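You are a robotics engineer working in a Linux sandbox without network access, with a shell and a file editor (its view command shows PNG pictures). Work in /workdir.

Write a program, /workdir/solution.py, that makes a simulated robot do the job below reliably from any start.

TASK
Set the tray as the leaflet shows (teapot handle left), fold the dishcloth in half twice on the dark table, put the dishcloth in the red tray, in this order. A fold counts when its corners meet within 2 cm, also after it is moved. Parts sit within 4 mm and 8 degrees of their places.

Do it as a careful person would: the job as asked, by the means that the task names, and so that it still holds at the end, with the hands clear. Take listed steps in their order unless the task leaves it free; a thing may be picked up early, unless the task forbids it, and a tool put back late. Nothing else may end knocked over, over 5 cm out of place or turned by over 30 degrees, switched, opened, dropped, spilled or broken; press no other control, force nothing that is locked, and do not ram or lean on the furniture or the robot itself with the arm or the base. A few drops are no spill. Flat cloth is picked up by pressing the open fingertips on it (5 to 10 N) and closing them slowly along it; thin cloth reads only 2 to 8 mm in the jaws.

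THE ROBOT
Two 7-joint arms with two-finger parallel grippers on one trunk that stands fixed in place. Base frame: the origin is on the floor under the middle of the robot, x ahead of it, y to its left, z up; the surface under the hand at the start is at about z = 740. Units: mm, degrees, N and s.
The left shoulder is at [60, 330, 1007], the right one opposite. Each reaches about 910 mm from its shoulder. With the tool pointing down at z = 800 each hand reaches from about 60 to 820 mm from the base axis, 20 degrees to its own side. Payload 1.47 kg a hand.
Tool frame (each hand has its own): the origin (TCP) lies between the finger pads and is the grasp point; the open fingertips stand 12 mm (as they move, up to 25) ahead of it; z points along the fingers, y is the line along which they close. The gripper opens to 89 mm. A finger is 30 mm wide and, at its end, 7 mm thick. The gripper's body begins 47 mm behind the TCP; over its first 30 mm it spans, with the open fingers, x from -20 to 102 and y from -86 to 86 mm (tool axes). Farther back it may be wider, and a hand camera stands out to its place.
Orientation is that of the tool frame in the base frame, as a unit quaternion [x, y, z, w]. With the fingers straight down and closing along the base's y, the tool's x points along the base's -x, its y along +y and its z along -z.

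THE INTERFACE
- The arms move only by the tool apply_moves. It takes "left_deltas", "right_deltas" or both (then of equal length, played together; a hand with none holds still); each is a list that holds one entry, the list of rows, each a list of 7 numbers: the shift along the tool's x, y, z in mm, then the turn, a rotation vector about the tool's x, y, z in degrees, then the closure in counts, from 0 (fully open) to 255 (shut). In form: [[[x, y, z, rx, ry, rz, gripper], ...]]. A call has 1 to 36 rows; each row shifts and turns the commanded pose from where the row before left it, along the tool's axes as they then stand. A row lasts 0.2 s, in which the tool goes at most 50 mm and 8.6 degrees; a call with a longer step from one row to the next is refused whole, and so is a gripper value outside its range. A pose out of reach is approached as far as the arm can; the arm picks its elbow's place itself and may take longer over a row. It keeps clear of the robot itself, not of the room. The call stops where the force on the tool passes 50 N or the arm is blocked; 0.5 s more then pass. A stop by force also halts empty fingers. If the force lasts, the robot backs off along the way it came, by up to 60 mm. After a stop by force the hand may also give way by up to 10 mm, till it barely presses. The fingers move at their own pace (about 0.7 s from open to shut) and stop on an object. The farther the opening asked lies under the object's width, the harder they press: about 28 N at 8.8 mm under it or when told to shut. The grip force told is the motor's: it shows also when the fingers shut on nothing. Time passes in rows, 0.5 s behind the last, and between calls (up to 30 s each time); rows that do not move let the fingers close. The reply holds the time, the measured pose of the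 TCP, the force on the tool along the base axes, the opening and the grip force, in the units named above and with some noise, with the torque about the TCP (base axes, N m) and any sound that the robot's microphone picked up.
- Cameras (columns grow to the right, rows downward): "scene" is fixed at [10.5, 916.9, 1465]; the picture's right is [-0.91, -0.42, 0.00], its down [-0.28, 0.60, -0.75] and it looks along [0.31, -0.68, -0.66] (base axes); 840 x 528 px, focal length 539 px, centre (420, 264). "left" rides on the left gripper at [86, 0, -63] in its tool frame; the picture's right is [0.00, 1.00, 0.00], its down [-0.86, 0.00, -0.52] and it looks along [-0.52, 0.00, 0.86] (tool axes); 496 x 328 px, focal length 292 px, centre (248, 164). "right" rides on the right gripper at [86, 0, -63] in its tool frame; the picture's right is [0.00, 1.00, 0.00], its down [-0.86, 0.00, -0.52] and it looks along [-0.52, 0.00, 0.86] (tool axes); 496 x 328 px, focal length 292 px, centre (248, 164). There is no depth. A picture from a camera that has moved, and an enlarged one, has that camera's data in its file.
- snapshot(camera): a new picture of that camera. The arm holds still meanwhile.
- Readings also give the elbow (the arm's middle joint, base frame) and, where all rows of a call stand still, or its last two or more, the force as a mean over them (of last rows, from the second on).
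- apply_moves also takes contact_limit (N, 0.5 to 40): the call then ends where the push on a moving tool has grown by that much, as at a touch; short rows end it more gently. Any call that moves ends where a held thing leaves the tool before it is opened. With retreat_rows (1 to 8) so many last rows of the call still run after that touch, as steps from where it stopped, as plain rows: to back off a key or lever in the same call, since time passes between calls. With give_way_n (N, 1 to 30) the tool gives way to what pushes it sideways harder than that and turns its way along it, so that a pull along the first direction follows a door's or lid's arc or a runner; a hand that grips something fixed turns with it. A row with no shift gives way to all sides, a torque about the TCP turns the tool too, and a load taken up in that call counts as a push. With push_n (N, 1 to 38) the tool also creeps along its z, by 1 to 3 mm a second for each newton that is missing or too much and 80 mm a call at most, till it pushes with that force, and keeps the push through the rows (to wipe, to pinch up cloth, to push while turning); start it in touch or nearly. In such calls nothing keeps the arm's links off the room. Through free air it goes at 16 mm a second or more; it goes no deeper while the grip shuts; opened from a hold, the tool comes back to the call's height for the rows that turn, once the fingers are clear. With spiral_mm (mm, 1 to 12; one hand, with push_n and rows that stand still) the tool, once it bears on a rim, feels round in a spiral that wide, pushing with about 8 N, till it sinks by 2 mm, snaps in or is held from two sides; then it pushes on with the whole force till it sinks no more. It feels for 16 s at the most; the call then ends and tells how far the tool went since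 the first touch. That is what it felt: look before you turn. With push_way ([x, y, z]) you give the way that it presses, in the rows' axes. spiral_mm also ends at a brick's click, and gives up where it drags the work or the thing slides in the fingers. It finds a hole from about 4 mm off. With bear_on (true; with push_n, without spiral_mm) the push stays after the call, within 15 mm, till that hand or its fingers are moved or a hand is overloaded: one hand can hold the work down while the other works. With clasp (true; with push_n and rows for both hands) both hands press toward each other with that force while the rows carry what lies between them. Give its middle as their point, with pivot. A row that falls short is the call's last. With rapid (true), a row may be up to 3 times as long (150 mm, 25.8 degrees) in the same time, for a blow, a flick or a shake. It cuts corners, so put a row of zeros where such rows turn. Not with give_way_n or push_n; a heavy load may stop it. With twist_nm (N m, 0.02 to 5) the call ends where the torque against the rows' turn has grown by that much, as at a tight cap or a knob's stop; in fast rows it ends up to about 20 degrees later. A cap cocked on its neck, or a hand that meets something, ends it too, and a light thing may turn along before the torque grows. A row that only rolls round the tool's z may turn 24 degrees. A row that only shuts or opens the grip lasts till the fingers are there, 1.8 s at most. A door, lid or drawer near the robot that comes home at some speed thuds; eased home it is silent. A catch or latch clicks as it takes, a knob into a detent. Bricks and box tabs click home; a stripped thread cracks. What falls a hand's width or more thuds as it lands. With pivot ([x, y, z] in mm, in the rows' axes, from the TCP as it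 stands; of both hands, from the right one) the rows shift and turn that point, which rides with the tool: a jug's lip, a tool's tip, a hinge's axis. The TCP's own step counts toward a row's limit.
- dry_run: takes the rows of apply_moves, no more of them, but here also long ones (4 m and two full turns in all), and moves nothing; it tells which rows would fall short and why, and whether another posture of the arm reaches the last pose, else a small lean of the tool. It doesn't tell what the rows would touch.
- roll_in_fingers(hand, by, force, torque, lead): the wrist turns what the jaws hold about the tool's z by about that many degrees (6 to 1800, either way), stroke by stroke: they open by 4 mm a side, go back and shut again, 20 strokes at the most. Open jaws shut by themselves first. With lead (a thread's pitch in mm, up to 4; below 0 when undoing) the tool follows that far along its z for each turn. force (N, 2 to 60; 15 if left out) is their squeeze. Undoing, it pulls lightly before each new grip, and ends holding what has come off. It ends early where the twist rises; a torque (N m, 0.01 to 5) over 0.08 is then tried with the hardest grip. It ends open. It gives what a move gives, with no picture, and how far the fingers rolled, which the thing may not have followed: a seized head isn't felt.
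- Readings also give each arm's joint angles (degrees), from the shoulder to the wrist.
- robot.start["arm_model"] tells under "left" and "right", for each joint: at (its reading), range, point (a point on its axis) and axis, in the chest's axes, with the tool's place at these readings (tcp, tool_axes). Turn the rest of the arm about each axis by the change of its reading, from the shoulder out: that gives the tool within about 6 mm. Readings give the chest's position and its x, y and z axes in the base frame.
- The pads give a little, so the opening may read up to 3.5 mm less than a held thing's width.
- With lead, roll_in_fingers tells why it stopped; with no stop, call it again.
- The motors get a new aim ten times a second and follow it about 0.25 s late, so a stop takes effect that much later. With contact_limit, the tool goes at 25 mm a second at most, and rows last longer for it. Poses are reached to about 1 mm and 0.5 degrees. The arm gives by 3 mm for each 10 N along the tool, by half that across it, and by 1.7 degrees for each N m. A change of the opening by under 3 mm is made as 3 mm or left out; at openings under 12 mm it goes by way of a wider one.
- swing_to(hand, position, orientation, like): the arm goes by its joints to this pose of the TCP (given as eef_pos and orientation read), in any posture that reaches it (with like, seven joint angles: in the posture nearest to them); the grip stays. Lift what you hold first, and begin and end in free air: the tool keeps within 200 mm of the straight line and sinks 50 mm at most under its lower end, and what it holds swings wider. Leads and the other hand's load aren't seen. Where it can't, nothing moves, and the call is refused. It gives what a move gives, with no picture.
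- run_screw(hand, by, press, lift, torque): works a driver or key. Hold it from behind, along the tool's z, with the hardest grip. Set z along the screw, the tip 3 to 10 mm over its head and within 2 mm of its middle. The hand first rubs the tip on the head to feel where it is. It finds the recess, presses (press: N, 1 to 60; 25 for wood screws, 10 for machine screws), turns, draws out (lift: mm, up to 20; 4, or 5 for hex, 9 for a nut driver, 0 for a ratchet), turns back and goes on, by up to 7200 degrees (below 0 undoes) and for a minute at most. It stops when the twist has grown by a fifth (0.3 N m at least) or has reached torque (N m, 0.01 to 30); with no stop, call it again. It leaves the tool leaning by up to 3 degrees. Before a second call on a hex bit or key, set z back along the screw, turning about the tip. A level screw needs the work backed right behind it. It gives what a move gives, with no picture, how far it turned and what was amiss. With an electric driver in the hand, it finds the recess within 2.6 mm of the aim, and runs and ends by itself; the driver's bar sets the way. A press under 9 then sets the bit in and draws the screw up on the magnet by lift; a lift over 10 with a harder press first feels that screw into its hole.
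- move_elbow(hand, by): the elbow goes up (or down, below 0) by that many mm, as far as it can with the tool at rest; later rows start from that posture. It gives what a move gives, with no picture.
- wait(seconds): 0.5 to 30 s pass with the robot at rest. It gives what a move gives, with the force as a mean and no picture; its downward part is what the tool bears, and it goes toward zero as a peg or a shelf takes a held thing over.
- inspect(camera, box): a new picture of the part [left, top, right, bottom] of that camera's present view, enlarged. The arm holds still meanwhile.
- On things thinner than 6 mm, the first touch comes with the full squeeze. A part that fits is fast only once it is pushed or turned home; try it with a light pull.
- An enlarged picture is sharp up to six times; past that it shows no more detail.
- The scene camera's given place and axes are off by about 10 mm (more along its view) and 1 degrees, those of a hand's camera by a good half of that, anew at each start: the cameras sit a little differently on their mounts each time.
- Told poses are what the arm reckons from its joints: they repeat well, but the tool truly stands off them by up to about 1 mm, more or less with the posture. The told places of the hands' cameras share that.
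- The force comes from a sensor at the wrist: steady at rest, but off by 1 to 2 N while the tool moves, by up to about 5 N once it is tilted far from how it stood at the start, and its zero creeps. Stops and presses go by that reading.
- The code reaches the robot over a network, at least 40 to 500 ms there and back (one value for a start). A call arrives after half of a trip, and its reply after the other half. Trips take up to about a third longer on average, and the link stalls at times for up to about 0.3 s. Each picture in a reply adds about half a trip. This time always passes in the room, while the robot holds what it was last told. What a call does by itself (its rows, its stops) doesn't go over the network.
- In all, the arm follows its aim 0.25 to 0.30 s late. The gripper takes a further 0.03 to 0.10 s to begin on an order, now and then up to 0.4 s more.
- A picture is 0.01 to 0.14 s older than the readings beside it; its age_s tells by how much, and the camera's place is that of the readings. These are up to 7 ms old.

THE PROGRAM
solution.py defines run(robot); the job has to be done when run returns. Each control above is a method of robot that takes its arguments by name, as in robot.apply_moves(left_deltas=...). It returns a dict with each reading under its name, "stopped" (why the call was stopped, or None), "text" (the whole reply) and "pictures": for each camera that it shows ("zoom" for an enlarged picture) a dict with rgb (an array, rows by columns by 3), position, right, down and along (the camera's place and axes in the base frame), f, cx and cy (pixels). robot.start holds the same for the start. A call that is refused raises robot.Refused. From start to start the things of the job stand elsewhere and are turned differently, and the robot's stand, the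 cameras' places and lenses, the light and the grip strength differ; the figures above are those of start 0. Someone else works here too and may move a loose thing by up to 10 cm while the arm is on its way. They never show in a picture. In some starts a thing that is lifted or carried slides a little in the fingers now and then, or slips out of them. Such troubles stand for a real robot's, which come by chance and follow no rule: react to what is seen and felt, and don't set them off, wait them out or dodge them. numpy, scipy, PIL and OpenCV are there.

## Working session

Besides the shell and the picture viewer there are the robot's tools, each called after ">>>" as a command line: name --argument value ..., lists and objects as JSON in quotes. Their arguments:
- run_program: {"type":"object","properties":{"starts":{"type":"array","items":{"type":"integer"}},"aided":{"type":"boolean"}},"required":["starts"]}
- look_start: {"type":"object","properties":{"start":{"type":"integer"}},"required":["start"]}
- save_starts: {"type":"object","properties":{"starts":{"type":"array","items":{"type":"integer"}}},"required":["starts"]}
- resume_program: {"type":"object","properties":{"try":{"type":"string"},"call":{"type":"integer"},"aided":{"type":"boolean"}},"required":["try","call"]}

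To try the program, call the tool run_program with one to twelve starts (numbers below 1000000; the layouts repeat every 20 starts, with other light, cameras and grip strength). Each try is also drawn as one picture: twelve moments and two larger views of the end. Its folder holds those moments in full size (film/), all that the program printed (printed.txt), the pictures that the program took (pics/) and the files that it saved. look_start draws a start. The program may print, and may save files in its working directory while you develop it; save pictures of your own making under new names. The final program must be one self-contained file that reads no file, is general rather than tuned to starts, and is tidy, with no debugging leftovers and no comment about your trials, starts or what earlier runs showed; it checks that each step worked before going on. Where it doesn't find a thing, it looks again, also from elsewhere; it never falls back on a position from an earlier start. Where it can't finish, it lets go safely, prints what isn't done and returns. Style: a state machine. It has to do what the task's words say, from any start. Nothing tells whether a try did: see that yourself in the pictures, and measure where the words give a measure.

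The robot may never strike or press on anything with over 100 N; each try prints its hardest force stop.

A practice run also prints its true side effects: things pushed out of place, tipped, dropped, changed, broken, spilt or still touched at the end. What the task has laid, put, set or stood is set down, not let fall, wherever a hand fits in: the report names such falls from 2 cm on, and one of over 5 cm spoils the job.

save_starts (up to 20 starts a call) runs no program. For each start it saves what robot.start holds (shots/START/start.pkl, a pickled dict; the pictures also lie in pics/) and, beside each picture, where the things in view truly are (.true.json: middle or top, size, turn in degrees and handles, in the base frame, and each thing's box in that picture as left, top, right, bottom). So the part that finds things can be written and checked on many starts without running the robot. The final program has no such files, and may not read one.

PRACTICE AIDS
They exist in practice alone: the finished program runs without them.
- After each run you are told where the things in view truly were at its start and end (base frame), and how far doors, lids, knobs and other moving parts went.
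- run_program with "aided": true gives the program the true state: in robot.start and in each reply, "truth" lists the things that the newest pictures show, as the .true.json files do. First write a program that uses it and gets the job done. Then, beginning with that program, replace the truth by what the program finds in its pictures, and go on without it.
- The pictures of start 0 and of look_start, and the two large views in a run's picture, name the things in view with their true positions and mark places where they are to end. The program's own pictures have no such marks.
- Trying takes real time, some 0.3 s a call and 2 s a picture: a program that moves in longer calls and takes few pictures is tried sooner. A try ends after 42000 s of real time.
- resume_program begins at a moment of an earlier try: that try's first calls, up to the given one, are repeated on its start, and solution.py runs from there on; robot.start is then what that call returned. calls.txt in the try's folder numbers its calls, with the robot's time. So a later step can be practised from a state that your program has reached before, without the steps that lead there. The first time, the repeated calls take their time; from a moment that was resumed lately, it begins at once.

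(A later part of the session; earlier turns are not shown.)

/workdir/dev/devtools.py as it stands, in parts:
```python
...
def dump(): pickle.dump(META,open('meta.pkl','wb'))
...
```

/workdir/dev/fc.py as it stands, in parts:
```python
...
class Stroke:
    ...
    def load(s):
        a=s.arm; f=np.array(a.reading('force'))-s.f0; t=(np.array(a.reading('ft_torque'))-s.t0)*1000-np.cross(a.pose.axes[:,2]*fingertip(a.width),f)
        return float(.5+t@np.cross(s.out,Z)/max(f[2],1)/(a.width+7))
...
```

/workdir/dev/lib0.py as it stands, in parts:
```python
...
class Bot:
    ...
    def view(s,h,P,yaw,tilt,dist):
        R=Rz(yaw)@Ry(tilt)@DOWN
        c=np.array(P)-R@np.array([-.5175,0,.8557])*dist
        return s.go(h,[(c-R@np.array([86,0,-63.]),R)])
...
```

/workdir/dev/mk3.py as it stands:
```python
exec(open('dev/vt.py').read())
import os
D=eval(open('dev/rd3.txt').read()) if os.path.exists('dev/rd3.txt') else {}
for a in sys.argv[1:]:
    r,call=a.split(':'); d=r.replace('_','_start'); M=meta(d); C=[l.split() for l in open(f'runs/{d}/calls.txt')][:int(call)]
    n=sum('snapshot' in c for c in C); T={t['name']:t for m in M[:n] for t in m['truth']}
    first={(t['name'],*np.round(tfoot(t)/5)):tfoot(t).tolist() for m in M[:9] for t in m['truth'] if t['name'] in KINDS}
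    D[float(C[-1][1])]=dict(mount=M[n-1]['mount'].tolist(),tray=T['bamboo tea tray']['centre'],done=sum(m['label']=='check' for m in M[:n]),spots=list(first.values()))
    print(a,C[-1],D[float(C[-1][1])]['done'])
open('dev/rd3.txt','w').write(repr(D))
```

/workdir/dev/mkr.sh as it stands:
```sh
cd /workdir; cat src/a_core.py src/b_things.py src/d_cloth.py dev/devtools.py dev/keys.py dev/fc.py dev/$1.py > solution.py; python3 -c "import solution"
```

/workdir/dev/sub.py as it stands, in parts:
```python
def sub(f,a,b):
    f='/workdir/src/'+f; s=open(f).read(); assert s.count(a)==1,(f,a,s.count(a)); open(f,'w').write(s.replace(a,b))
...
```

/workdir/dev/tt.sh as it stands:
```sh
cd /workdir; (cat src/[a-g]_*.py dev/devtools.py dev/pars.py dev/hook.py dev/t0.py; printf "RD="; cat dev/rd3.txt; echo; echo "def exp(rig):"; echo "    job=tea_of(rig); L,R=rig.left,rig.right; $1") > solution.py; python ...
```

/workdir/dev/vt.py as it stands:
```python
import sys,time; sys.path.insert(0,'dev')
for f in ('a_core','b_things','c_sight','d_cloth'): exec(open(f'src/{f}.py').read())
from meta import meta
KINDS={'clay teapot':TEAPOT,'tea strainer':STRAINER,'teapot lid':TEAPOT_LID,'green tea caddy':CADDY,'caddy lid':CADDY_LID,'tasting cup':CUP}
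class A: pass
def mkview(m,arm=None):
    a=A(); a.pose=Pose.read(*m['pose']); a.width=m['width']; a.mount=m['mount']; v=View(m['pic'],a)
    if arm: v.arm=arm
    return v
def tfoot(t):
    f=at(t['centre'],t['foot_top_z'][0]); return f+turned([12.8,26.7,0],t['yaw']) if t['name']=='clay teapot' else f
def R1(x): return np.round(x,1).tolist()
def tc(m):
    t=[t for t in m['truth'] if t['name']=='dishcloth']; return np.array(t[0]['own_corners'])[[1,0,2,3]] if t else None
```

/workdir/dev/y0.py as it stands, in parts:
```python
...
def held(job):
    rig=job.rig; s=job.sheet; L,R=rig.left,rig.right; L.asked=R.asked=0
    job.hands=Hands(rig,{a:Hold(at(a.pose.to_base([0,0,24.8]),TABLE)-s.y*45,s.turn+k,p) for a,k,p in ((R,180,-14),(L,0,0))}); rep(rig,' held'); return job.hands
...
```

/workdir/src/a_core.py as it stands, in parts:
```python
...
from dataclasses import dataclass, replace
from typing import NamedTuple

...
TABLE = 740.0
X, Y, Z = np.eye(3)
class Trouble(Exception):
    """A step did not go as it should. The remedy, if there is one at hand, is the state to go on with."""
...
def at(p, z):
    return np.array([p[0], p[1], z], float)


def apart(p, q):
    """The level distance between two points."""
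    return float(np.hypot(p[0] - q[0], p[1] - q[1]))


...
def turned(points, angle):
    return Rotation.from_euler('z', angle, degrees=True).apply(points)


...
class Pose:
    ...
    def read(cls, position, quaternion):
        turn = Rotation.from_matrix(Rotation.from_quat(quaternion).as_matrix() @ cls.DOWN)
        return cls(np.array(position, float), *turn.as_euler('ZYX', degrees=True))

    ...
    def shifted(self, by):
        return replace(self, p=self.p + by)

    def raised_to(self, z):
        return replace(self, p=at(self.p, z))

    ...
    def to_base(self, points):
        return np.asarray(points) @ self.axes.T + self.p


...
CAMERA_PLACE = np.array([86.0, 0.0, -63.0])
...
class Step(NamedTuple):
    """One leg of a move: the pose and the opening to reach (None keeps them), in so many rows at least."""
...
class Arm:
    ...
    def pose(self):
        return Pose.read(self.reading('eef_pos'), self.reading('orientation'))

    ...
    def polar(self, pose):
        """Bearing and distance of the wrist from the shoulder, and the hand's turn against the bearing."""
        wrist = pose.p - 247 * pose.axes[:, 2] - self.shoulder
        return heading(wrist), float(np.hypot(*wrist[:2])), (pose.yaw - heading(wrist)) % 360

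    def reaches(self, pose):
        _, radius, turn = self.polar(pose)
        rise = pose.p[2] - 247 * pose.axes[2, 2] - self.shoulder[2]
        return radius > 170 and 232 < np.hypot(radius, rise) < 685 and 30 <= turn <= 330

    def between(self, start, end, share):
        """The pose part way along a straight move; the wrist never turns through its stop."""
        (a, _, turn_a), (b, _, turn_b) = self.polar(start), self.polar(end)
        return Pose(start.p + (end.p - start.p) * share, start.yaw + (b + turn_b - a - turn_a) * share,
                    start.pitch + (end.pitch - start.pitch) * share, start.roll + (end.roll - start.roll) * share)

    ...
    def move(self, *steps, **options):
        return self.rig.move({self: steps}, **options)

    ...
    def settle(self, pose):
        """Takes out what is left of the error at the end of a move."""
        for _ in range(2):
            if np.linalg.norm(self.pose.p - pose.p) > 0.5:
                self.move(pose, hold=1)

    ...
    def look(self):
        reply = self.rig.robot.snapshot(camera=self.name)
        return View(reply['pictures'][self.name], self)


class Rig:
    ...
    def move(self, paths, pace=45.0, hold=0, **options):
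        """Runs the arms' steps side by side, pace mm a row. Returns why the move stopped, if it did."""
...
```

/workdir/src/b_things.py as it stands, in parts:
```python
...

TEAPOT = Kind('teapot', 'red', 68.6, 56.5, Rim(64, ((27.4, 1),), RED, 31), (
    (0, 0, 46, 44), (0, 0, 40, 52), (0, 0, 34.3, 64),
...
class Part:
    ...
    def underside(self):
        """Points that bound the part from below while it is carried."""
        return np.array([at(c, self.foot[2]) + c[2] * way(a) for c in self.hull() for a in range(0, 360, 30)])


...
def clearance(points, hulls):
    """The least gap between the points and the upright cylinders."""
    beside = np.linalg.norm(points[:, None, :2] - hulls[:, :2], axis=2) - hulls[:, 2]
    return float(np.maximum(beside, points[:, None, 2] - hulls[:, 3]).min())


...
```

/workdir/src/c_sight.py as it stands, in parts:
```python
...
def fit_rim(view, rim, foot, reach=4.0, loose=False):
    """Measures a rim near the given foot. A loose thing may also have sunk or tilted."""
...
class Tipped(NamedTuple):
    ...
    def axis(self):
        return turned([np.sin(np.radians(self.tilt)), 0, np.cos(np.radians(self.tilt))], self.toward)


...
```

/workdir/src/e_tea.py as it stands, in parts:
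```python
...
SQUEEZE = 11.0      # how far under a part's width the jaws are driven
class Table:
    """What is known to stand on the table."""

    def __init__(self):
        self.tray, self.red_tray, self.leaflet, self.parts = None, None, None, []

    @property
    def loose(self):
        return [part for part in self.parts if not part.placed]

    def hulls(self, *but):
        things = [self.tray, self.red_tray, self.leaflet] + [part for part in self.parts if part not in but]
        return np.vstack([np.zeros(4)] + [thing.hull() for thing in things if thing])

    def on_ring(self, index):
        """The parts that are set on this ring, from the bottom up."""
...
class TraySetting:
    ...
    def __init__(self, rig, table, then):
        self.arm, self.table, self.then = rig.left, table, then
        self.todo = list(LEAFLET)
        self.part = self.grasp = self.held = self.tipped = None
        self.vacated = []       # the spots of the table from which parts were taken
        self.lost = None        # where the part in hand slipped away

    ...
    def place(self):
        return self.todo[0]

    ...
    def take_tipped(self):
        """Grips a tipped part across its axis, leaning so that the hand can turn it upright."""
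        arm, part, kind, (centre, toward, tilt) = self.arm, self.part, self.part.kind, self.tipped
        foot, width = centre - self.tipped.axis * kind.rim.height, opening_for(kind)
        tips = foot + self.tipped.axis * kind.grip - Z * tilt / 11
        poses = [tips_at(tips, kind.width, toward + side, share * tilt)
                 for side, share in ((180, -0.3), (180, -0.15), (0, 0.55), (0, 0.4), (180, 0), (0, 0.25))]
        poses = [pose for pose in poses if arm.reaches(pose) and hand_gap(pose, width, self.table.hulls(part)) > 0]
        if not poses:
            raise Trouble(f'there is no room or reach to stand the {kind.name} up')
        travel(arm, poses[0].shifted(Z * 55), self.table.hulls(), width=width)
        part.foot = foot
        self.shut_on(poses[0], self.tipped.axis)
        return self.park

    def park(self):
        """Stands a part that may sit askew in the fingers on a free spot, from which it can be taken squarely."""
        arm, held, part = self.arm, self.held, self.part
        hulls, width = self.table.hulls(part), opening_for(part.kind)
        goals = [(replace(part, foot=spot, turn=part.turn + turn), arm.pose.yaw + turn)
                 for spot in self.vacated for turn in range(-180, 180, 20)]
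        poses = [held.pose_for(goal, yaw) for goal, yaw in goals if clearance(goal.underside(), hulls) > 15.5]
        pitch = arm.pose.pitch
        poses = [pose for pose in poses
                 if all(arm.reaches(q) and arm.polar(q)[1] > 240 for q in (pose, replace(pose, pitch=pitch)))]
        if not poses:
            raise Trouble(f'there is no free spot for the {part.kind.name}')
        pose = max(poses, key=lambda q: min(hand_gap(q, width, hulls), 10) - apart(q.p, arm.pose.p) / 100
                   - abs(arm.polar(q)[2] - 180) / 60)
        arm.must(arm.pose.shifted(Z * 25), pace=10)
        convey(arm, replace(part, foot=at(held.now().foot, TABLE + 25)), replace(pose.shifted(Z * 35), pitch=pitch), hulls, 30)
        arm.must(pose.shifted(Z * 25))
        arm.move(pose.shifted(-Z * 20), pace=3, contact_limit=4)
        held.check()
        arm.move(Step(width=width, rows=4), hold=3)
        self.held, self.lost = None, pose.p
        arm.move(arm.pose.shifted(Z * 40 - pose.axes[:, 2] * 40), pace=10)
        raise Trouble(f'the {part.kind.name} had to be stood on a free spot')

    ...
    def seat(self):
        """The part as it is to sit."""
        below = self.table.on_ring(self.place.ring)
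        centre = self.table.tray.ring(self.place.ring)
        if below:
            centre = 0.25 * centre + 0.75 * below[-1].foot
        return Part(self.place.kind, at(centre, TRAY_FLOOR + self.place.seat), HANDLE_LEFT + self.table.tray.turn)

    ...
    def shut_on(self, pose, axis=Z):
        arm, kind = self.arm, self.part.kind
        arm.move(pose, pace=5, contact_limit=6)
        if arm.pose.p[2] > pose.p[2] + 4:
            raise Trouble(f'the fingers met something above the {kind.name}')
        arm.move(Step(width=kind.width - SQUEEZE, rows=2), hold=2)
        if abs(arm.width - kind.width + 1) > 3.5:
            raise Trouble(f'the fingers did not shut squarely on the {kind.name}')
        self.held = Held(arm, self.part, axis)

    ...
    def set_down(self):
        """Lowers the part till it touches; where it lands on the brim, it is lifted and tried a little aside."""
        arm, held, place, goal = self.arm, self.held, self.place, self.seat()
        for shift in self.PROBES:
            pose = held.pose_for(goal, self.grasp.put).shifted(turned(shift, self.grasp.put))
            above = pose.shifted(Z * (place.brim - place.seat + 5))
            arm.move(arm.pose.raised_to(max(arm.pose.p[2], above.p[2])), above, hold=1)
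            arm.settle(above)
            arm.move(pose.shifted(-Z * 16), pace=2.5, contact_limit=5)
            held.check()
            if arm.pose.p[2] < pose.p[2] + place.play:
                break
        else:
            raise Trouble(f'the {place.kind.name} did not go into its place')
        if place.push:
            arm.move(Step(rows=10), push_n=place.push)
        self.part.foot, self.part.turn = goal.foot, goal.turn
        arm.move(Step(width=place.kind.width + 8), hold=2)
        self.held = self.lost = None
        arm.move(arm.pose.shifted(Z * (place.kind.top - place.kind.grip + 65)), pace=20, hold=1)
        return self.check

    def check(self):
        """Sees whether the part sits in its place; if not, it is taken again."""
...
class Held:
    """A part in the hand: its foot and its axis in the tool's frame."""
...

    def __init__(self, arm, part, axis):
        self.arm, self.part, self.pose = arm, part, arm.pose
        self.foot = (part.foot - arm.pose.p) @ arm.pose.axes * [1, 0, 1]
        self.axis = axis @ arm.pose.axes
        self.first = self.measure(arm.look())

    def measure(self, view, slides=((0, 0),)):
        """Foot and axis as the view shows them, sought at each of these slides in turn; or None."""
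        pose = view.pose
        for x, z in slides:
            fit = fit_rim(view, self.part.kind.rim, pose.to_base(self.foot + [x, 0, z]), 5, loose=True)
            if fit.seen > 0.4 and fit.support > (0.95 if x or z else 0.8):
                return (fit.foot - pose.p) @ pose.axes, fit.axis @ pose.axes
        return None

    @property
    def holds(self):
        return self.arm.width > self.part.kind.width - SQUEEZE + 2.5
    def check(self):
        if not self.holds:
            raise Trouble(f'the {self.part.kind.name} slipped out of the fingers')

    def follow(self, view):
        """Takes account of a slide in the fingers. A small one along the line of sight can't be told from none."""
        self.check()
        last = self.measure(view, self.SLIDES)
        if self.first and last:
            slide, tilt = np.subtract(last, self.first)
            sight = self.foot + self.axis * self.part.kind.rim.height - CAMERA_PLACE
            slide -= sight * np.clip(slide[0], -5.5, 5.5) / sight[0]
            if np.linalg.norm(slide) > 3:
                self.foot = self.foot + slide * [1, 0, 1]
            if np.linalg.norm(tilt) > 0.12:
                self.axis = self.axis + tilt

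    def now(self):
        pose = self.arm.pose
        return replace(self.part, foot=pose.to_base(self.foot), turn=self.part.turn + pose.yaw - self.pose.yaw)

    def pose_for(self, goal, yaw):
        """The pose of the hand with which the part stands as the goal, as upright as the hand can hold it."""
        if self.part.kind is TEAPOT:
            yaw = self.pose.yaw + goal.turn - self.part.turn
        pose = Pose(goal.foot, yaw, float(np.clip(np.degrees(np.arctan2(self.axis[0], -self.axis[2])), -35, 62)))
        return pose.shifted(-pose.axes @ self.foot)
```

```bash
cd /workdir && cat > dev/sl2.py <<'E'
exec(open('dev/vt.py').read()); exec(open('src/e_tea.py').read())
import pickle
D=pickle.load(open('dev/held.pkl','rb'))
def one(k):
    r,a,b=D[k]; a=dict(a,pic=dict(a['pic'],rgb=cv2.imdecode(a['pic']['rgb'],1))); b=dict(b,pic=dict(b['pic'],rgb=cv2.imdecode(b['pic']['rgb'],1)))
    va,vb=mkview(a),mkview(b)
    ta=min((t for t in a['truth'] if t['name'] in KINDS),key=lambda t:apart(tfoot(t),va.pose.p)); kind=KINDS[ta['name']]
    T=[t for t in b['truth'] if t['name']==ta['name']]
    if not T or apart(tfoot(ta),va.pose.p)>25 or b['width']<kind.width-8: return
    tb=min(T,key=lambda t:apart(tfoot(t),vb.pose.p))
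    f0=(tfoot(ta)-va.pose.p)@va.pose.axes*[1,0,1]+np.random.default_rng(k).normal(size=3)*[.7,0,0]
    fb=tfoot(tb); fb[2]=tb['centre'][2]-(ta['centre'][2]-tfoot(ta)[2]); true=(fb-vb.pose.p)@vb.pose.axes
    def ft(v,x,z):
        f=fit_rim(v,kind.rim,v.pose.to_base(f0+[x,0,z]),5,loose=True); return [*((f.foot-v.pose.p)@v.pose.axes),*(f.axis@v.pose.axes),f.seen,f.support]
    return r,kind.name,f0,Z@va.pose.axes,true,np.array(ft(va,0,0)),np.array([ft(vb,*s) for s in Held.SLIDES]),kind.rim.height
from multiprocessing import Pool
pickle.dump([x for x in Pool(2).map(one,range(len(D))) if x],open('dev/held_r.pkl','wb'))
E
time OMP_NUM_THREADS=1 python3 dev/sl2.py; cat > dev/sl3.py <<'E'
import pickle,numpy as np
R=pickle.load(open('dev/held_r.pkl','rb'))
for name in sorted({x[1] for x in R}):
    X=[x for x in R if x[1]==name]; h=X[0][7]
    rim=lambda F:F[...,:3]+F[...,3:6]*h
    e1=np.array([rim(x[5])-x[2]-x[3]*h for x in X]); s1=np.array([x[5][7] for x in X])
    good=[];bad=[];seen=[]
    for x in X:
        e=np.linalg.norm(rim(x[6])-x[4]-x[3]*h-np.median(e1,0),axis=1); good.append(x[6][e<4,7].max(initial=0)); bad.append(x[6][(e>5)&(x[6][:,6]>.4),7].max(initial=0)); seen.append(x[6][0,6])
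    good,bad=np.array(good),np.array(bad)
    print(name,len(X),'bias',np.median(e1,0).round(1),'p95',np.percentile(abs(e1-np.median(e1,0)),95,axis=0).round(1),'s1',np.percentile(s1,[1,10,50]).round(2),'good',np.percentile(good,[1,10,50]).round(2),'bad',np.percentile(bad,[50,90,99]).round(2),'bad>good',(bad>good).sum(),(bad>good+.1).sum(),'seen',np.median(seen).round(2))
for x in R:
    if np.linalg.norm(x[4]-x[2])>4.5: print(x[0],x[1],(x[4]-x[2]).round(),x[5][7].round(2),[(int(f[2]-x[2][2]),int(100*f[7])) for f in x[6]])
E
python3 dev/sl3.py
```

```text
caddy 109 bias [ 0.3  0.  -0. ] p95 [2.  1.  1.9] s1 [0.04 1.   1.  ] good [0. 1. 1.] bad [0.67 0.81 0.91] bad>good 4 4 seen 0.71
caddy lid 107 bias [ 0.4 -0.1  0.8] p95 [1.7 0.9 1.5] s1 [0.86 0.97 1.  ] good [0.   0.9  0.96] bad [0.48 0.88 1.  ] bad>good 7 3 seen 0.58
cup 404 bias [ 0.  -0.1  0.3] p95 [2.2 1.  2.6] s1 [0.69 0.85 1.  ] good [0.84 0.95 1.  ] bad [0.71 0.76 0.84] bad>good 1 0 seen 0.6
strainer 103 bias [-0.5  0.   1. ] p95 [2.2 0.8 1.5] s1 [0.79 0.89 0.98] good [0.67 0.94 0.99] bad [0.54 0.65 0.7 ] bad>good 1 0 seen 0.78
teapot 105 bias [-0.6  0.   0.7] p95 [2.1 0.9 1.6] s1 [0.9  0.94 0.99] good [0.95 0.97 0.99] bad [0.94 1.   1.  ] bad>good 18 0 seen 0.99
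teapot lid 103 bias [-0.3 -0.   0. ] p95 [1.8 0.8 2.4] s1 [0.82 0.85 0.87] good [0.   0.   0.66] bad [0.62 0.78 0.87] bad>good 55 34 seen 0.54
055_start134 cup [ 0.  1. -7.] 1.0 [(0, 0), (6, 0), (-4, 100), (-10, 70), (-12, 0), (0, 0), (-4, 100), (8, 0), (1, 22), (-17, 55)]
056_start132 cup [-0. -1. 14.] 0.99 [(-2, 38), (5, 57), (8, 35), (13, 100), (-12, 0), (2, 59), (10, 24), (13, 100), (2, 22), (13, 100)]
122_start180 caddy [-11.   2.  14.] 1.0 [(0, 0), (15, 100), (-5, 0), (15, 100), (-11, 0), (0, 0), (0, 0), (4, 63), (8, 0), (14, 53)]
122_start184 cup [-0. -1. -5.] 0.98 [(-4, 100), (0, 48), (-8, 82), (5, 48), (-6, 81), (-3, 52), (-8, 82), (7, 32), (-2, 56), (19, 33)]
132_start192 cup [-1.  0. -5.] 1.0 [(0, 36), (0, 28), (-7, 100), (-56, 54), (-11, 0), (-2, 32), (-7, 100), (-62, 53), (1, 32), (-53, 34)]
132_start195 cup [-4. -1. 12.] 1.0 [(0, 0), (12, 98), (-6, 0), (12, 98), (-11, 0), (10, 79), (0, 0), (12, 98), (12, 98), (12, 98)]
132_start198 cup [-1.  1.  7.] 1.0 [(1, 58), (6, 100), (-6, 0), (8, 35), (-11, 0), (6, 100), (0, 0), (3, 31), (6, 100), (10, 23)]
145_start22 caddy lid [ 1. -0.  6.] 1.0 [(0, 0), (7, 95), (-5, 0), (7, 93), (-12, 0), (7, 93), (0, 0), (4, 75), (8, 0), (18, 0)]
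163_start42 caddy lid [ 0.  1. 11.] 1.0 [(0, 0), (6, 54), (-5, 0), (14, 91), (-12, 0), (0, 0), (0, 0), (13, 86), (8, 0), (18, 0)]
real	1m47.743s
user	3m29.702s
sys	0m0.557s
```

```bash
cd /workdir && cat > dev/sl4.py <<'E'
import pickle,numpy as np
R=pickle.load(open('dev/held_r.pkl','rb')); C=np.array([86,0,-63.])
for SEEN,TH in ((.4,.88),(.3,.88),(.2,.88),(.2,.85)):
  print('--',SEEN,TH); none={}
  for r,name,f0,ax,true,F,L,h in R:
    sc=(L[:,7]+.08*(np.arange(len(L))==0))*(L[:,6]>SEEN); k=sc.argmax(); used=np.zeros(3); tilt=0
    if sc[k]>TH:
        first=F if F[6]>SEEN and F[7]+.08>TH else np.r_[f0,ax]
        slide=L[k,:3]-first[:3]; tilt=np.linalg.norm(L[k,3:6]-first[3:6]); sight=f0+ax*h-C
        slide-=sight*np.clip(slide[0],-5.5,5.5)/sight[0]
        if np.linalg.norm(slide)>3: used=slide*[1,0,1]
    else: none[name]=none.get(name,0)+1
    if np.linalg.norm((true-f0-used)[[0,2]])>3.2 or tilt>.12: print(r[:3],name,(true-f0).round(),used.round(),round(tilt,2),L[k,6:].round(2),end='; ')
  print(none)
E
python3 dev/sl4.py
```

```text
-- 0.4 0.88
062 caddy [-0. -0. -0.] [ 16.   0. -18.] 0.05 [0.54 0.9 ]; 122 caddy [-11.   2.  14.] [-8.  0. 10.] 0.08 [0.71 1.  ]; 132 cup [-1.  0. -5.] [0. 0. 0.] 0 [0.53 0.33]; 132 cup [-4. -1. 12.] [ 0. -0. 10.] 0.03 [0.7  0.98]; {'teapot lid': 99, 'caddy lid': 5, 'caddy': 6, 'strainer': 9, 'cup': 32}
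-- 0.3 0.88
062 caddy [-0. -0. -0.] [ 16.   0. -18.] 0.05 [0.54 0.9 ]; 122 caddy [-11.   2.  14.] [-8.  0. 10.] 0.08 [0.71 1.  ]; 122 cup [-1.  0.  0.] [ 0. -0. -4.] 0.04 [0.31 0.98]; 132 cup [-1.  0. -5.] [0. 0. 0.] 0 [0.33 0.36]; 132 cup [-4. -1. 12.] [ 0. -0. 10.] 0.03 [0.7  0.98]; 144 teapot lid [-0. -0. -1.] [  59.    0. -122.] 1.33 [0.36 0.85]; {'teapot lid': 98, 'caddy lid': 4, 'caddy': 4, 'strainer': 9, 'cup': 9}
-- 0.2 0.88
062 caddy [-0. -0. -0.] [ 16.   0. -18.] 0.05 [0.54 0.9 ]; 122 caddy [-11.   2.  14.] [-8.  0. 10.] 0.08 [0.71 1.  ]; 122 cup [-1.  0.  0.] [ 0. -0. -4.] 0.04 [0.31 0.98]; 132 cup [-4. -1. 12.] [ 0. -0. 10.] 0.03 [0.7  0.98]; 144 teapot lid [-0. -0. -1.] [  59.    0. -122.] 1.33 [0.36 0.85]; {'teapot lid': 98, 'caddy lid': 3, 'caddy': 3, 'strainer': 9, 'cup': 4}
-- 0.2 0.85
062 caddy [-0. -0. -0.] [ 16.   0. -18.] 0.05 [0.54 0.9 ]; 122 caddy [-11.   2.  14.] [-8.  0. 10.] 0.08 [0.71 1.  ]; 122 cup [-1.  0.  0.] [ 0. -0. -4.] 0.04 [0.31 0.98]; 132 cup [-4. -1. 12.] [ 0. -0. 10.] 0.03 [0.7  0.98]; 144 teapot lid [-0. -0. -1.] [  59.    0. -122.] 1.33 [0.36 0.85]; 163 teapot lid [-1.  1. -0.] [ 0. -0. -4.] 0.06 [0.53 0.87]; {'teapot lid': 95, 'caddy lid': 3, 'caddy': 3, 'strainer': 9, 'cup': 4}
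```

```bash
cd /workdir && python3 - <<'E'
import sys; sys.path.insert(0,'dev')
from sub import *
between('e_tea.py',"    def __init__(self, arm, part, axis):","    @property\n    def holds",'''    def __init__(self, arm, part, axis):
        self.arm, self.part, self.pose = arm, part, arm.pose
        self.gripped = (part.foot - arm.pose.p) @ arm.pose.axes * [1, 0, 1], axis @ arm.pose.axes
        self.foot, self.axis = self.gripped
        self.first = self.measure(arm.look(), self.SLIDES[:1]) or self.gripped

    def measure(self, view, slides):
        """Foot and axis as the view shows them best, sought at each of these slides; or None."""
        pose, best, found = view.pose, 0.88, None
        for x, z in slides:
            fit = fit_rim(view, self.part.kind.rim, pose.to_base(self.gripped[0] + [x, 0, z]), 5, loose=True)
            foot, score = (fit.foot - pose.p) @ pose.axes, fit.support + 0.08 * (x == z == 0)
            if score > best and fit.seen > 0.2 and (abs(foot - self.gripped[0] - 5 * Z) < [15, 6, 18]).all():
                best, found = score, (foot, fit.axis @ pose.axes)
        return found

''')
between('e_tea.py',"        if self.first and last:","    def now(self):",'''        if last:
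            (foot, axis), (slide, tilt) = self.gripped, np.subtract(last, self.first)
            sight = foot + axis * self.part.kind.rim.height - CAMERA_PLACE
            slide -= sight * np.clip(slide[0], -5.5, 5.5) / sight[0]
            self.foot = foot + slide * [1, 0, 1] * (np.linalg.norm(slide) > 3)
            self.axis = axis + tilt * (np.linalg.norm(tilt) > 0.12)

''')
between('e_tea.py',"        arm, held, place, goal = self.arm, self.held, self.place, self.seat()","        if place.push:",'''        arm, held, place, goal = self.arm, self.held, self.place, self.seat()

        def is_in():
            return arm.pose.p[2] < held.pose_for(goal, self.grasp.put).p[2] + place.play

        clear = 0
        for shift in self.PROBES:
            pose = held.pose_for(goal, self.grasp.put).shifted(turned(shift, self.grasp.put))
            above = pose.raised_to(max(pose.p[2] + place.brim - place.seat + 5, clear))
            arm.move(arm.pose.raised_to(max(arm.pose.p[2], above.p[2])), above, hold=1)
            arm.settle(above)
            arm.move(pose.shifted(-Z * 16), pace=2.5, contact_limit=5)
            held.check()
            if not is_in():
                held.follow(arm.look())
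            if is_in():
                break
            clear = arm.pose.p[2] + 5
        else:
            raise Trouble(f'the {place.kind.name} did not go into its place')
''')
sub('e_tea.py',"""        arm.move(Step(width=kind.width - SQUEEZE, rows=2), hold=2)
""","""        arm.settle(pose)
        arm.move(Step(width=kind.width - SQUEEZE, rows=4), hold=2)
""")
sub('b_things.py',"68.6, 56.5,","68.6, 57,")
between('e_tea.py',"        goals = [(replace(part, foot=spot","        if not poses:\n            raise Trouble(f'there is no free",'''        feet = self.vacated + [other.foot for other in self.table.loose if other is not part]
        goals = [(replace(part, foot=at((a + b) / 2, TABLE), turn=part.turn + turn), arm.pose.yaw + turn)
                 for a, b in combinations_with_replacement(feet, 2) for turn in range(-180, 180, 20)]
        poses = [held.pose_for(goal, yaw) for goal, yaw in goals if clearance(goal.underside(), hulls) > 15.5]
        pitch = arm.pose.pitch
        poses = [pose for pose in poses if all(arm.reaches(q) and arm.polar(q)[1] > 220 + abs(q.pitch) / 3
                                               for q in (pose, replace(pose, pitch=pitch)))]
''')
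sub('a_core.py',"from typing import","from itertools import combinations_with_replacement\nfrom typing import")
E
OMP_NUM_THREADS=1 python3 dev/sl.py | cut -c1-200; grep -n "" runs/163_start52/calls.txt | awk '$2>165 && $2<178'; awk '$2>195 && $2<225' runs/163_start42/calls.txt | grep -n snap
```

```text
931 first none Counter() last none Counter({'teapot lid': 101, 'strainer': 9, 'cup': 5, 'caddy lid': 4, 'caddy': 4})
055_start134 cup 1 1 true [-0.2, 0.5, -6.6] used [0.0, 0.0, -6.0] 1 raw [-0.2, -0.0, -5.8]
056_start126 cup 1 1 true [-0.6, -0.7, -4.4] used [0.0, 0.0, -4.4] 1 raw [-0.4, -0.9, -4.1]
056_start132 cup 1 1 true [-0.7, -0.6, 14.1] used [0.0, 0.0, 13.8] 1 raw [0.0, -0.9, 13.8]
056_start134 teapot 1 1 true [1.2, 0.7, 2.4] used [0.0, 0.0, 0.0] 0 raw [-0.2, -0.2, 1.7]
062_start140 cup 1 1 true [-0.4, -0.6, -2.7] used [0.0, 0.0, 0.0] 0 raw [0.6, 0.1, -2.6]
089_start156 caddy lid 1 1 true [-0.5, -0.0, 0.1] used [0.0, 0.0, 3.3] 0 raw [-0.5, 0.2, 3.7]
101_start167 caddy 1 1 true [0.4, 0.9, 4.0] used [0.0, 0.0, 3.7] 1 raw [0.3, 0.4, 3.5]
122_start180 caddy 1 1 true [-11.9, 1.6, 14.0] used [-8.0, 0.0, 10.0] 5 raw [-13.5, 2.9, 14.1]
122_start180 cup 1 1 true [0.1, 0.0, 0.1] used [0.0, 0.0, -3.7] 0 raw [-0.9, -0.5, -3.0]
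122_start181 teapot lid 1 1 true [-0.3, 0.6, 0.2] used [0.0, 0.0, -3.6] 1 raw [0.6, 1.4, -4.2]
122_start184 cup 1 0 true [-0.0, -0.7, -4.8] used [0.0, 0.0, 0.0] 1 raw None
132_start192 cup 1 1 true [-0.7, 0.3, -5.3] used [0.0, 0.0, -5.9] 0 raw [1.4, 0.0, -7.0]
132_start195 cup 1 1 true [-2.8, 0.0, -0.7] used [0.0, 0.0, 0.0] 0 raw [-0.0, -0.0, -0.2]
132_start195 cup 1 1 true [-4.3, -1.2, 12.3] used [0.0, 0.0, 10.2] 2 raw [-3.5, -1.1, 13.1]
132_start198 cup 1 1 true [-0.5, 0.5, 6.6] used [0.0, 0.0, 5.9] 0 raw [-0.7, -0.1, 6.4]
134_start190 cup 1 1 true [-0.6, -0.4, 0.1] used [0.0, 0.0, 3.0] 0 raw [0.0, 1.0, 3.0]
145_start22 caddy lid 1 1 true [0.1, -0.2, 6.4] used [0.0, 0.0, 7.0] 0 raw [1.1, -0.1, 6.1]
145_start37 caddy lid 1 1 true [-0.0, -0.3, 3.9] used [0.0, 0.0, 3.3] 0 raw [-3.5, 0.2, 6.2]
163_start42 caddy lid 1 1 true [-0.1, 1.2, 11.1] used [0.0, 0.0, 11.8] 1 raw [-1.4, 0.3, 12.9]
71:71 172.0 s apply_moves
72:72 173.5 s apply_moves
73:73 175.1 s apply_moves
74:74 177.5 s apply_moves
2:103 196.0 s snapshot
4:105 201.2 s snapshot
```

```bash
cd /workdir && python3 dev/mk3.py 163_52:73 && sh dev/tt.sh "job.vacated=[at((256,418),TABLE)]; tgo(job,job.recover)"
```

```text
163_52:73 ['73', '175.1', 's', 'apply_moves'] 0
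```

>>> resume_program --try "163_start52" --call 73 --aided true

```text
start 52: the program ran to its end; ended at 345 s after 85 calls; force stops 0; side effects: none; picture: runs/164_start52/film.png
truly, at the start (base frame, mm): clay teapot middle [309.0, 374.0, 772.0], turned -1.0 degrees; tea strainer middle [246.0, 189.0, 758.0], turned 69.0 degrees; teapot lid middle [267.0, 101.0, 756.0], turned 89.0 degrees; green tea caddy middle [342.0, 191.0, 775.0], turned 100.0 degrees; caddy lid middle [350.0, 109.0, 750.0], turned 85.0 degrees; tasting cup middle [265.0, 505.0, 765.0], turned 41.0 degrees; tasting cup middle [435.0, 468.0, 765.0], turned 103.0 degrees; tasting cup middle [453.0, 573.0, 765.0], turned -117.0 degrees; tasting cup middle [639.0, 484.0, 765.0], turned 52.0 degrees; dishcloth middle [370.0, -79.0, 741.0], its own corners [[199.0, 69.0, 741.0], [191.0, -205.0, 741.0], [533.0, -221.0, 741.0], [541.0, 53.0, 742.0]], 100% lying open; dark table top [530.0, 50.0, 740.0], turned -90.0 degrees; red end cap middle [400.0, 835.0, 753.0], turned 90.0 degrees; bamboo tea tray middle [485.0, 275.0, 748.0], turned -90.0 degrees; tea tray leaflet middle [752.0, 202.0, 873.0], turned -87.0 degrees; red end cap middle [400.0, 890.0, 753.0], turned 90.0 degrees; orange offer flag middle [480.0, 850.0, 773.0], turned -90.0 degrees
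truly, at the end (base frame, mm): clay teapot middle [531.0, 321.0, 780.0], turned -179.0 degrees; tea strainer middle [246.0, 189.0, 758.0], turned 69.0 degrees; teapot lid middle [267.0, 101.0, 756.0], turned 89.0 degrees; green tea caddy middle [342.0, 191.0, 775.0], turned 100.0 degrees; caddy lid middle [350.0, 109.0, 750.0], turned 85.0 degrees; tasting cup middle [265.0, 505.0, 765.0], turned 41.0 degrees; tasting cup middle [435.0, 468.0, 765.0], turned 103.0 degrees; tasting cup middle [453.0, 573.0, 765.0], turned -117.0 degrees; tasting cup middle [639.0, 484.0, 765.0], turned 52.0 degrees; dishcloth middle [370.0, -79.0, 741.0], its own corners [[199.0, 69.0, 741.0], [191.0, -205.0, 741.0], [533.0, -221.0, 741.0], [541.0, 53.0, 742.0]], 100% lying open; dark table top [530.0, 50.0, 740.0], turned -90.0 degrees; towel basket top [400.0, -350.0, 745.0], turned -90.0 degrees; bamboo tea tray middle [485.0, 275.0, 748.0], turned -90.0 degrees; tea tray leaflet middle [752.0, 202.0, 873.0], turned -87.0 degrees; red tray middle [400.0, -350.0, 755.0], turned -90.0 degrees
```

```bash
cd /workdir && cat runs/164_start52/log.txt | cut -c1-260; cat src/d_cloth.py
```

```text
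TROUBLE park the teapot had to be stood on a free spot 261 pic 14 83.6 88.8 [-3.0, -0.6, -3.0, -1, 0]
park 83.6 0.4 []
recov find_ find_ measu surve choos appro grip park recov find_ find_ measu surve choos appro grip carry set_d check OK


# ---------------------------------------------------------------- seeing the cloth

def blueness(plan):
    rgb = plan.blur(plan.rgb, 0.8) + 8
    return np.log(rgb[..., 2] / rgb[..., 0])


def blue_squares(plan):
    """The dark squares of the check pattern: the largest group of blue spots at the pattern's pitch."""
    blue = blueness(plan)
    spots = plan.blur(blue, 2.5) - plan.blur(blue, 7)
    inside = cv2.erode(plan.seen.astype(np.uint8), plan.disc(8), borderValue=0) > 0
    cells = plan.peaks(np.where(inside & (plan.blur(blue, 2.5) > 0.2), spots, 0), 0.12, 9)
    if len(cells) < 6:
        return np.zeros((0, 3))
    gaps = np.linalg.norm(cells[:, None] - cells, axis=2) * plan.scale
    linked = (abs(gaps - 30) < 6).astype(int)
    linked *= ((linked @ linked * (abs(gaps - 42) < 7)) >= 2).any(1)
    groups = connected_components(linked * linked.T, directed=False)[1]
    cells = cells[groups == np.bincount(groups).argmax()]
    i, j = cells.T
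    steps = [(spots[i + a, j + b] - spots[i - a, j - b])
             / (4 * spots[i, j] - 2 * spots[i + a, j + b] - 2 * spots[i - a, j - b]) for a, b in ((1, 0), (0, 1))]
    return plan.place(cells + np.clip(np.transpose(steps), -0.5, 0.5))


class Sheet:
    """The cloth's outline, with the rectangle round it: x and y are that rectangle's axes."""

    def __init__(self, edge, squares, whole):
        self.edge, self.squares, self.whole = edge, squares, whole
        centre, _, angle = cv2.minAreaRect(edge[:, :2].astype(np.float32))
        self.centre, self.turn = at(centre, edge[0, 2]), (angle + 45) % 90 - 45
        self.x, self.y = way(self.turn), way(self.turn + 90)
        self.size = np.array([np.ptp(edge @ self.x), np.ptp(edge @ self.y)])

    def ends(self, point, axis):
        """Where the line through the point along the axis leaves the cloth, behind and ahead."""
        along, aside = (self.edge - point) @ axis, (self.edge - point) @ np.cross(Z, axis)
        along = along[abs(aside) < abs(aside).min() + 10]
        middle = (along.min() + along.max()) / 2
        return point + axis * np.median(along[along <= middle]), point + axis * np.median(along[along >= middle])

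    def middle(self, point, axis):
        return np.mean(self.ends(point, axis), axis=0)

    def corner(self, sx, sy):
        """The outline's corner on the side of these signs of x and y."""
        return self.edge[(self.edge @ (sx * self.x + sy * self.y)).argmax()]

    def last_square(self, sx, sy):
        """Where the top ply's last row of squares meets its last column, on the side of these signs."""
        axes = np.array([sx * self.x, sy * self.y])
        spots = (self.squares - self.centre) @ axes.T
        last = spots[spots.sum(1).argmax()]
        return self.centre + spots[np.linalg.norm(spots - last, axis=1) < 50].max(0) @ axes

    def trimmed_edge(self):
        """The outline without what merely touches the cloth: each side ends where a good part of it ends."""
        pattern = Sheet(self.squares, self.squares, True)
        axes = np.array([pattern.x, pattern.y])
        reaches = [[(self.ends(square, axis) - pattern.centre) @ axis for axis in axes] for square in self.squares]
        behind, ahead = np.percentile(np.abs(reaches), 25, axis=0).T + 3
        return pattern.centre + np.clip((self.edge - pattern.centre) @ axes.T, -behind, ahead) @ axes

    def measures(self, size, under, over):
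        return bool(np.all((self.size > size - under) & (self.size < size + over)))


def find_sheet(view, near, z=TABLE + 1.5):
    """The cloth as this view shows it, or None."""
    plan = Plan(view, at(near, z), 330)
    squares = blue_squares(plan)
    if len(squares) < 6:
        return None
    checked = np.zeros(plan.seen.shape, np.uint8)
    cv2.fillConvexPoly(checked, cv2.convexHull(plan.cell(squares)[:, ::-1].astype(np.int32)), 1)
    blue, light = blueness(plan), plan.rgb.mean(2)
    white, bright = np.percentile(blue[checked > 0], 15), np.median(light[checked > 0])
    around = cv2.dilate(checked, plan.disc(70)) & plan.seen
    ground = np.median(blue[(around > 0) & (blue < white - 0.15)])
    mask = around & (blue > white - min((white - ground) / 2, 0.35)) & (light > 0.3 * bright)
    mask = cv2.morphologyEx(mask, cv2.MORPH_OPEN, plan.disc(3))
    labels = cv2.connectedComponents(mask, connectivity=4)[1]
    mask = (labels == np.bincount(labels[(checked & mask) > 0]).argmax()).astype(np.uint8)
    contour = max(cv2.findContours(mask, cv2.RETR_EXTERNAL, cv2.CHAIN_APPROX_NONE)[0], key=len)[:, 0, ::-1]
    hidden = cv2.dilate(1 - around, plan.disc(3))

    def sheet_with(edge):
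        return Sheet(edge, squares, hidden[tuple(np.clip(plan.cell(edge), 0, len(hidden) - 1).T)].mean() < 0.02)

    sheet = sheet_with(plan.place(contour))
    return sheet if sheet.whole else sheet_with(sheet.trimmed_edge())


def calibrate_on_cloth(arm, views, near):
    """Fits the camera's mount to the pattern's squares. Till there is a first fit, the outline helps to match them."""
    sightings, marks = [], None
    for view in filter(None, views):
        sheet = find_sheet(view, near)
        if sheet:
            places = sheet.squares if arm.calibrated else sheet.squares - sheet.centre
            marks = places if marks is None else marks
            gaps = cdist(places, marks)
            good = gaps.min(1) < 11
            sightings.append((view, gaps.argmin(1)[good], view.project(sheet.squares[good]), sheet.centre[2]))
    if len(sightings) > 1:
        calibrate(arm, sightings)


def corner_slide(view, near, x, y):
    """How far the cloth's corner that points along x + y has slid from near; None where it doesn't show."""
    plan = Plan(view, near, 60, 0.5)
    offsets = plan.place(np.indices(plan.seen.shape).transpose(1, 2, 0)) - near
    along_x, along_y = offsets @ x, offsets @ y
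    tone = plan.blur(shade(plan.rgb, 2 * BLUE - 1.5 * RED), 0.6)
    cloth, table = plan.seen & (along_x < -15) & (along_y < -12), plan.seen & (abs(along_x - 25) < 10)
    if min(cloth.sum(), table.sum()) < 200 or np.median(tone[cloth]) < np.median(tone[table]) + 0.3:
        return None
    mask = plan.seen & (tone > (np.median(tone[cloth]) + np.median(tone[table])) / 2)
    labels = cv2.connectedComponents(cv2.morphologyEx(mask.astype(np.uint8), cv2.MORPH_OPEN, plan.disc(1)))[1]
    mask = labels == np.bincount(labels[cloth], labels[cloth] > 0).argmax()
    offset = offsets[mask][(along_x + along_y)[mask].argmax()]
    return offset if np.linalg.norm(offset) < 35 else None


def cloth_share(view, spot, sample):
    """How much of the table round the spot has the colour that the cloth has round the sample."""
    here, there = (Plan(view, p, 30) for p in (spot, sample))
    white = np.percentile(blueness(there)[there.seen], 25)
    return float(np.mean(blueness(here)[here.seen] > white - 0.18))


class RedTray(NamedTuple):
    centre: np.ndarray
    turn: float

    HALF, HEIGHT = np.array([120.0, 100.0]), 30.0

    def hull(self):
        rim = turned(rectangle(self.HALF - 4)[0][::3], self.turn) + self.centre
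        return np.array([(x, y, 5, TABLE + self.HEIGHT) for x, y, _ in rim])

    def holds(self, points):
        return bool(np.all(abs(turned(points - self.centre, -self.turn)[:, :2]) < self.HALF))


def find_red_tray(view, near):
    """The red tray as this view shows it, or None."""
    slopes = Slopes(Plan(view, at(near, TABLE + RedTray.HEIGHT), 400, 2.5), RED - GREEN)
    score, centre, turn = slopes.best(*rectangle(RedTray.HALF), range(-90, 90, 2))
    return RedTray(at(centre, TABLE), turn) if score > 0.5 else None


# ---------------------------------------------------------------- handling the cloth

class Hold(NamedTuple):
    """Where and how a hand holds the cloth; p is the spot under the fingertips."""
    p: np.ndarray
    yaw: float
    pitch: float = 0.0

    def moved(self, by):
        return self._replace(p=self.p + by)

    def pose(self, height, width=0.0, shift=0.0, roll=0.0):
        """The pose with the lowest edge of the fingertips this high over the table."""
        point = at(self.p + shift, TABLE + height + 15 * abs(np.sin(np.radians(self.pitch))))
        return tips_at(point, width, self.yaw, self.pitch, roll)


class Beak(NamedTuple):
    """A hand that leans away from a crease and takes it by its faces. Depths count from the spot into the cloth."""
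    arm: Arm
    spot: np.ndarray
    turn: float

    def step(self, depth, height, width=0.0, lean=42.0):
        """The step that brings the lower fingertip to this depth and height."""
        gap = max(width, 4)
        pose = tips_at(self.spot + turned([0, depth, height], self.turn), gap, self.turn + 180, roll=-lean)
        return Step(pose.shifted(Z * 7 * np.sin(np.radians(lean)) - pose.axes[:, 1] * gap / 2), width)

    def take(self, depth):
        """Feels for the table before the crease, and slides the lower finger under it while the jaws shut."""
        self.arm.must(self.step(-14, 6, 34), pace=15, hold=2)
        self.arm.move(self.step(-14, -6, 34), pace=1, contact_limit=3)
        level = self.arm.pose.p[2] - self.step(-14, 0, 34).pose.p[2] + 0.8
        self.arm.move(self.step(-14, level, 34), self.step(depth - 15, level, 15), self.step(depth, level), pace=3, hold=3)

    def give_back(self):
        self.arm.move(self.step(5, 3, 24), self.step(-14, 3, 34), self.step(-20, 80, 34), pace=6, hold=1)

    def set_down(self, depth, height):
        arm = self.arm
        arm.move(self.step(depth, height + 10, lean=15), self.step(depth, height, lean=15), pace=5, contact_limit=8)
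        opened = arm.pose.shifted(self.step(0, 0, 25, 15).pose.p - self.step(0, 0, 0, 15).pose.p)
        arm.move(Step(opened, 25, 3), self.step(depth - 13, height + 28, 25, 15),
                 self.step(depth - 20, height + 68, 25, 10), pace=6, hold=1)


class Hands:
    """One hand or both, each with its hold, moving as one."""

    def __init__(self, rig, holds):
        self.rig, self.holds = rig, holds

    def move(self, steps, **options):
        """Runs steps(arm, hold) on each arm."""
        return self.rig.move({arm: steps(arm, hold) for arm, hold in self.holds.items()}, **options)

    def must(self, steps, **options):
        self.rig.must({arm: steps(arm, hold) for arm, hold in self.holds.items()}, **options)

    def shift(self, by):
        self.holds = {arm: hold.moved(by) for arm, hold in self.holds.items()}

    def press(self, force, rows):
        self.move(lambda arm, hold: [Step(rows=rows)], push_n=force, bear_on=True)

    def rise(self, by, pace=15):
        self.move(lambda arm, hold: [arm.pose.shifted(Z * by)], pace=pace, hold=1)

    def have_cloth(self, least=1.0):
        return all(least < arm.width < 16 for arm in self.holds)

    def rub(self, widths, force):
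        """Takes the jaws through these openings while the fingertips keep pressing on the cloth."""
        def steps(arm, _):
            return [Step(arm.pose.shifted(Z * (fingertip(max(w, 14)) - fingertip(arm.asked))), w) for w in widths]

        self.move(steps, hold=2, push_n=force, bear_on=True)

    def pinch(self, opening):
        """Gathers a single ply into a ridge under each hand, shuts on it and lifts it a little."""
        self.must(lambda arm, hold: [Step(hold.pose(40, opening), opening)], hold=2)
        self.must(lambda arm, hold: [hold.pose(4, opening)], pace=8, hold=1)
        self.press(7, 3)
        self.rub([*np.linspace(opening, 14, int((opening - 14) / 6) + 2)[1:], 0], 7)
        self.move(lambda arm, hold: [hold.pose(35)], pace=15, hold=1)

    def stroke_flat(self, toward, lean=5.7, force=5):
        """Pins the cloth with one finger of each hand while the other opens over it, rising as it goes."""
        def shut(hold, height):
            return Step(hold.pose(height, roll=lean * np.sign(way(hold.yaw + 90) @ toward)), 0)

        def opened(arm, width):
            ahead = arm.pose.axes[:, 2] * (fingertip(0) - fingertip(width))
            return Step(arm.pose.shifted(ahead + (toward + Z * np.radians(lean)) * width / 2), width)

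        self.move(lambda arm, hold: [arm.pose.shifted(Z * 37), shut(hold, 50)], pace=25, hold=1)
        self.move(lambda arm, hold: [shut(hold, 10)], pace=10, hold=1)
        self.press(force, 5)
        self.move(lambda arm, hold: [opened(arm, width) for width in np.linspace(14, 70, 9)],
                  hold=2, push_n=force, bear_on=True)
        self.move(lambda arm, hold: [arm.pose.shifted(Z * 14), Step(width=84), Step(width=74), arm.pose.shifted(Z * 50)],
                  pace=12, hold=1)

    def knead(self):
        """Ruffles the cloth under the open jaws and draws it out again, which takes a curl out of it."""
        if not self.move(lambda arm, hold: [hold.pose(18, 44)], pace=5, contact_limit=6):
            self.press(4, 10)
            self.rub((36, 28, 20, 28, 36, 44), 4)
        self.rise(60)


class EdgeGrip(Hands):
    """A grip on all plies of an edge, of which a plain pinch takes only the top one.

    One finger stays on the cloth at the hold. The other starts on the table beyond the edge, which lies toward out,
    and shoves the edge up into an arch between the jaws.
    """

    FORCE = 10.0

    def __init__(self, rig, holds, out, opening, plies):
        super().__init__(rig, holds)
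        self.out, self.opening, self.plies = out, opening, plies
        self.drop = dict.fromkeys(holds, 0.85 * plies)      # how far the outer fingertip stands below the inner

    def roll(self, arm, width):
        side = np.sign(way(self.holds[arm].yaw + 90) @ self.out)
        return float(-side * np.degrees(self.drop[arm] / (max(width, 20) + 7)))

    def over(self, arm, height):
        return self.holds[arm].pose(height, self.opening, self.out * self.opening / 2, self.roll(arm, self.opening))

    def outer_share(self, arm, unloaded):
        """The share of the hand's push that its outer finger bears."""
        force, torque = np.array([arm.reading('force'), arm.reading('ft_torque')]) - unloaded
        torque = torque * 1000 - np.cross(arm.pose.axes[:, 2] * fingertip(arm.width), force)
        return 0.5 + torque @ np.cross(self.out, Z) / max(force[2], 1) / (arm.width + 7)

    def bear_down(self, outer_share):
        """Presses the open fingers down, and rolls each hand till both its fingers bear."""
        self.must(lambda arm, hold: [Step(self.over(arm, 25), self.opening)], hold=2)
        self.must(lambda arm, hold: [self.over(arm, 2 * self.plies + 4)], pace=8, hold=3)
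        unloaded = {arm: [arm.reading('force'), arm.reading('ft_torque')] for arm in self.holds}
        self.press(self.FORCE, 7)
        for _ in range(4):
            excess = {arm: self.outer_share(arm, unloaded[arm]) - outer_share for arm in self.holds}
            uneven = [arm for arm in self.holds if abs(excess[arm]) >= 0.13]
            if not uneven:
                break
            before = {arm: self.roll(arm, self.opening) for arm in self.holds}
            for arm in uneven:
                self.drop[arm] -= np.clip(2 * excess[arm], -0.8, 0.8)
            self.move(lambda arm, hold: [arm.pose.rolled(self.roll(arm, self.opening) - before[arm])],
                      hold=5, push_n=self.FORCE, bear_on=True)

    def stroke(self, widths, force):
        """Takes the jaws through these openings while the inner fingers stay where they are."""
        def step(arm, width):
            first, last = max(arm.asked, 4), max(width, 4)
            pose = arm.pose.rolled(self.roll(arm, last) - self.roll(arm, first))
            return Step(pose.shifted(arm.pose.axes[:, 2] * (fingertip(first) - fingertip(last))
                                     + self.out * (last - first) / 2), width)

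        self.move(lambda arm, hold: [step(arm, width) for width in widths], hold=2, push_n=force, bear_on=True)

    def take(self):
        self.bear_down(outer_share=0.3)
        last = 8 + 3 * self.plies
        self.stroke([*np.linspace(self.opening, last, int((self.opening - last) / 5) + 2)[1:], 0], self.FORCE)
        self.move(lambda arm, hold: [hold.pose(16 + 2 * self.plies)], pace=8, hold=2)

    def give_back(self):
        """Sets the edge down, lets the arch spring open and strokes it flat."""
        height = 2 * self.plies + 4
        self.move(lambda arm, hold: [hold.pose(height)] + [Step(hold.pose(height, w, self.out * (w - 4) / 2), w)
                                                           for w in np.linspace(20, self.opening, 4)], pace=8, hold=3)
        self.shift(-self.out * 30)
        self.stroke_flat(self.out, lean=4)
```

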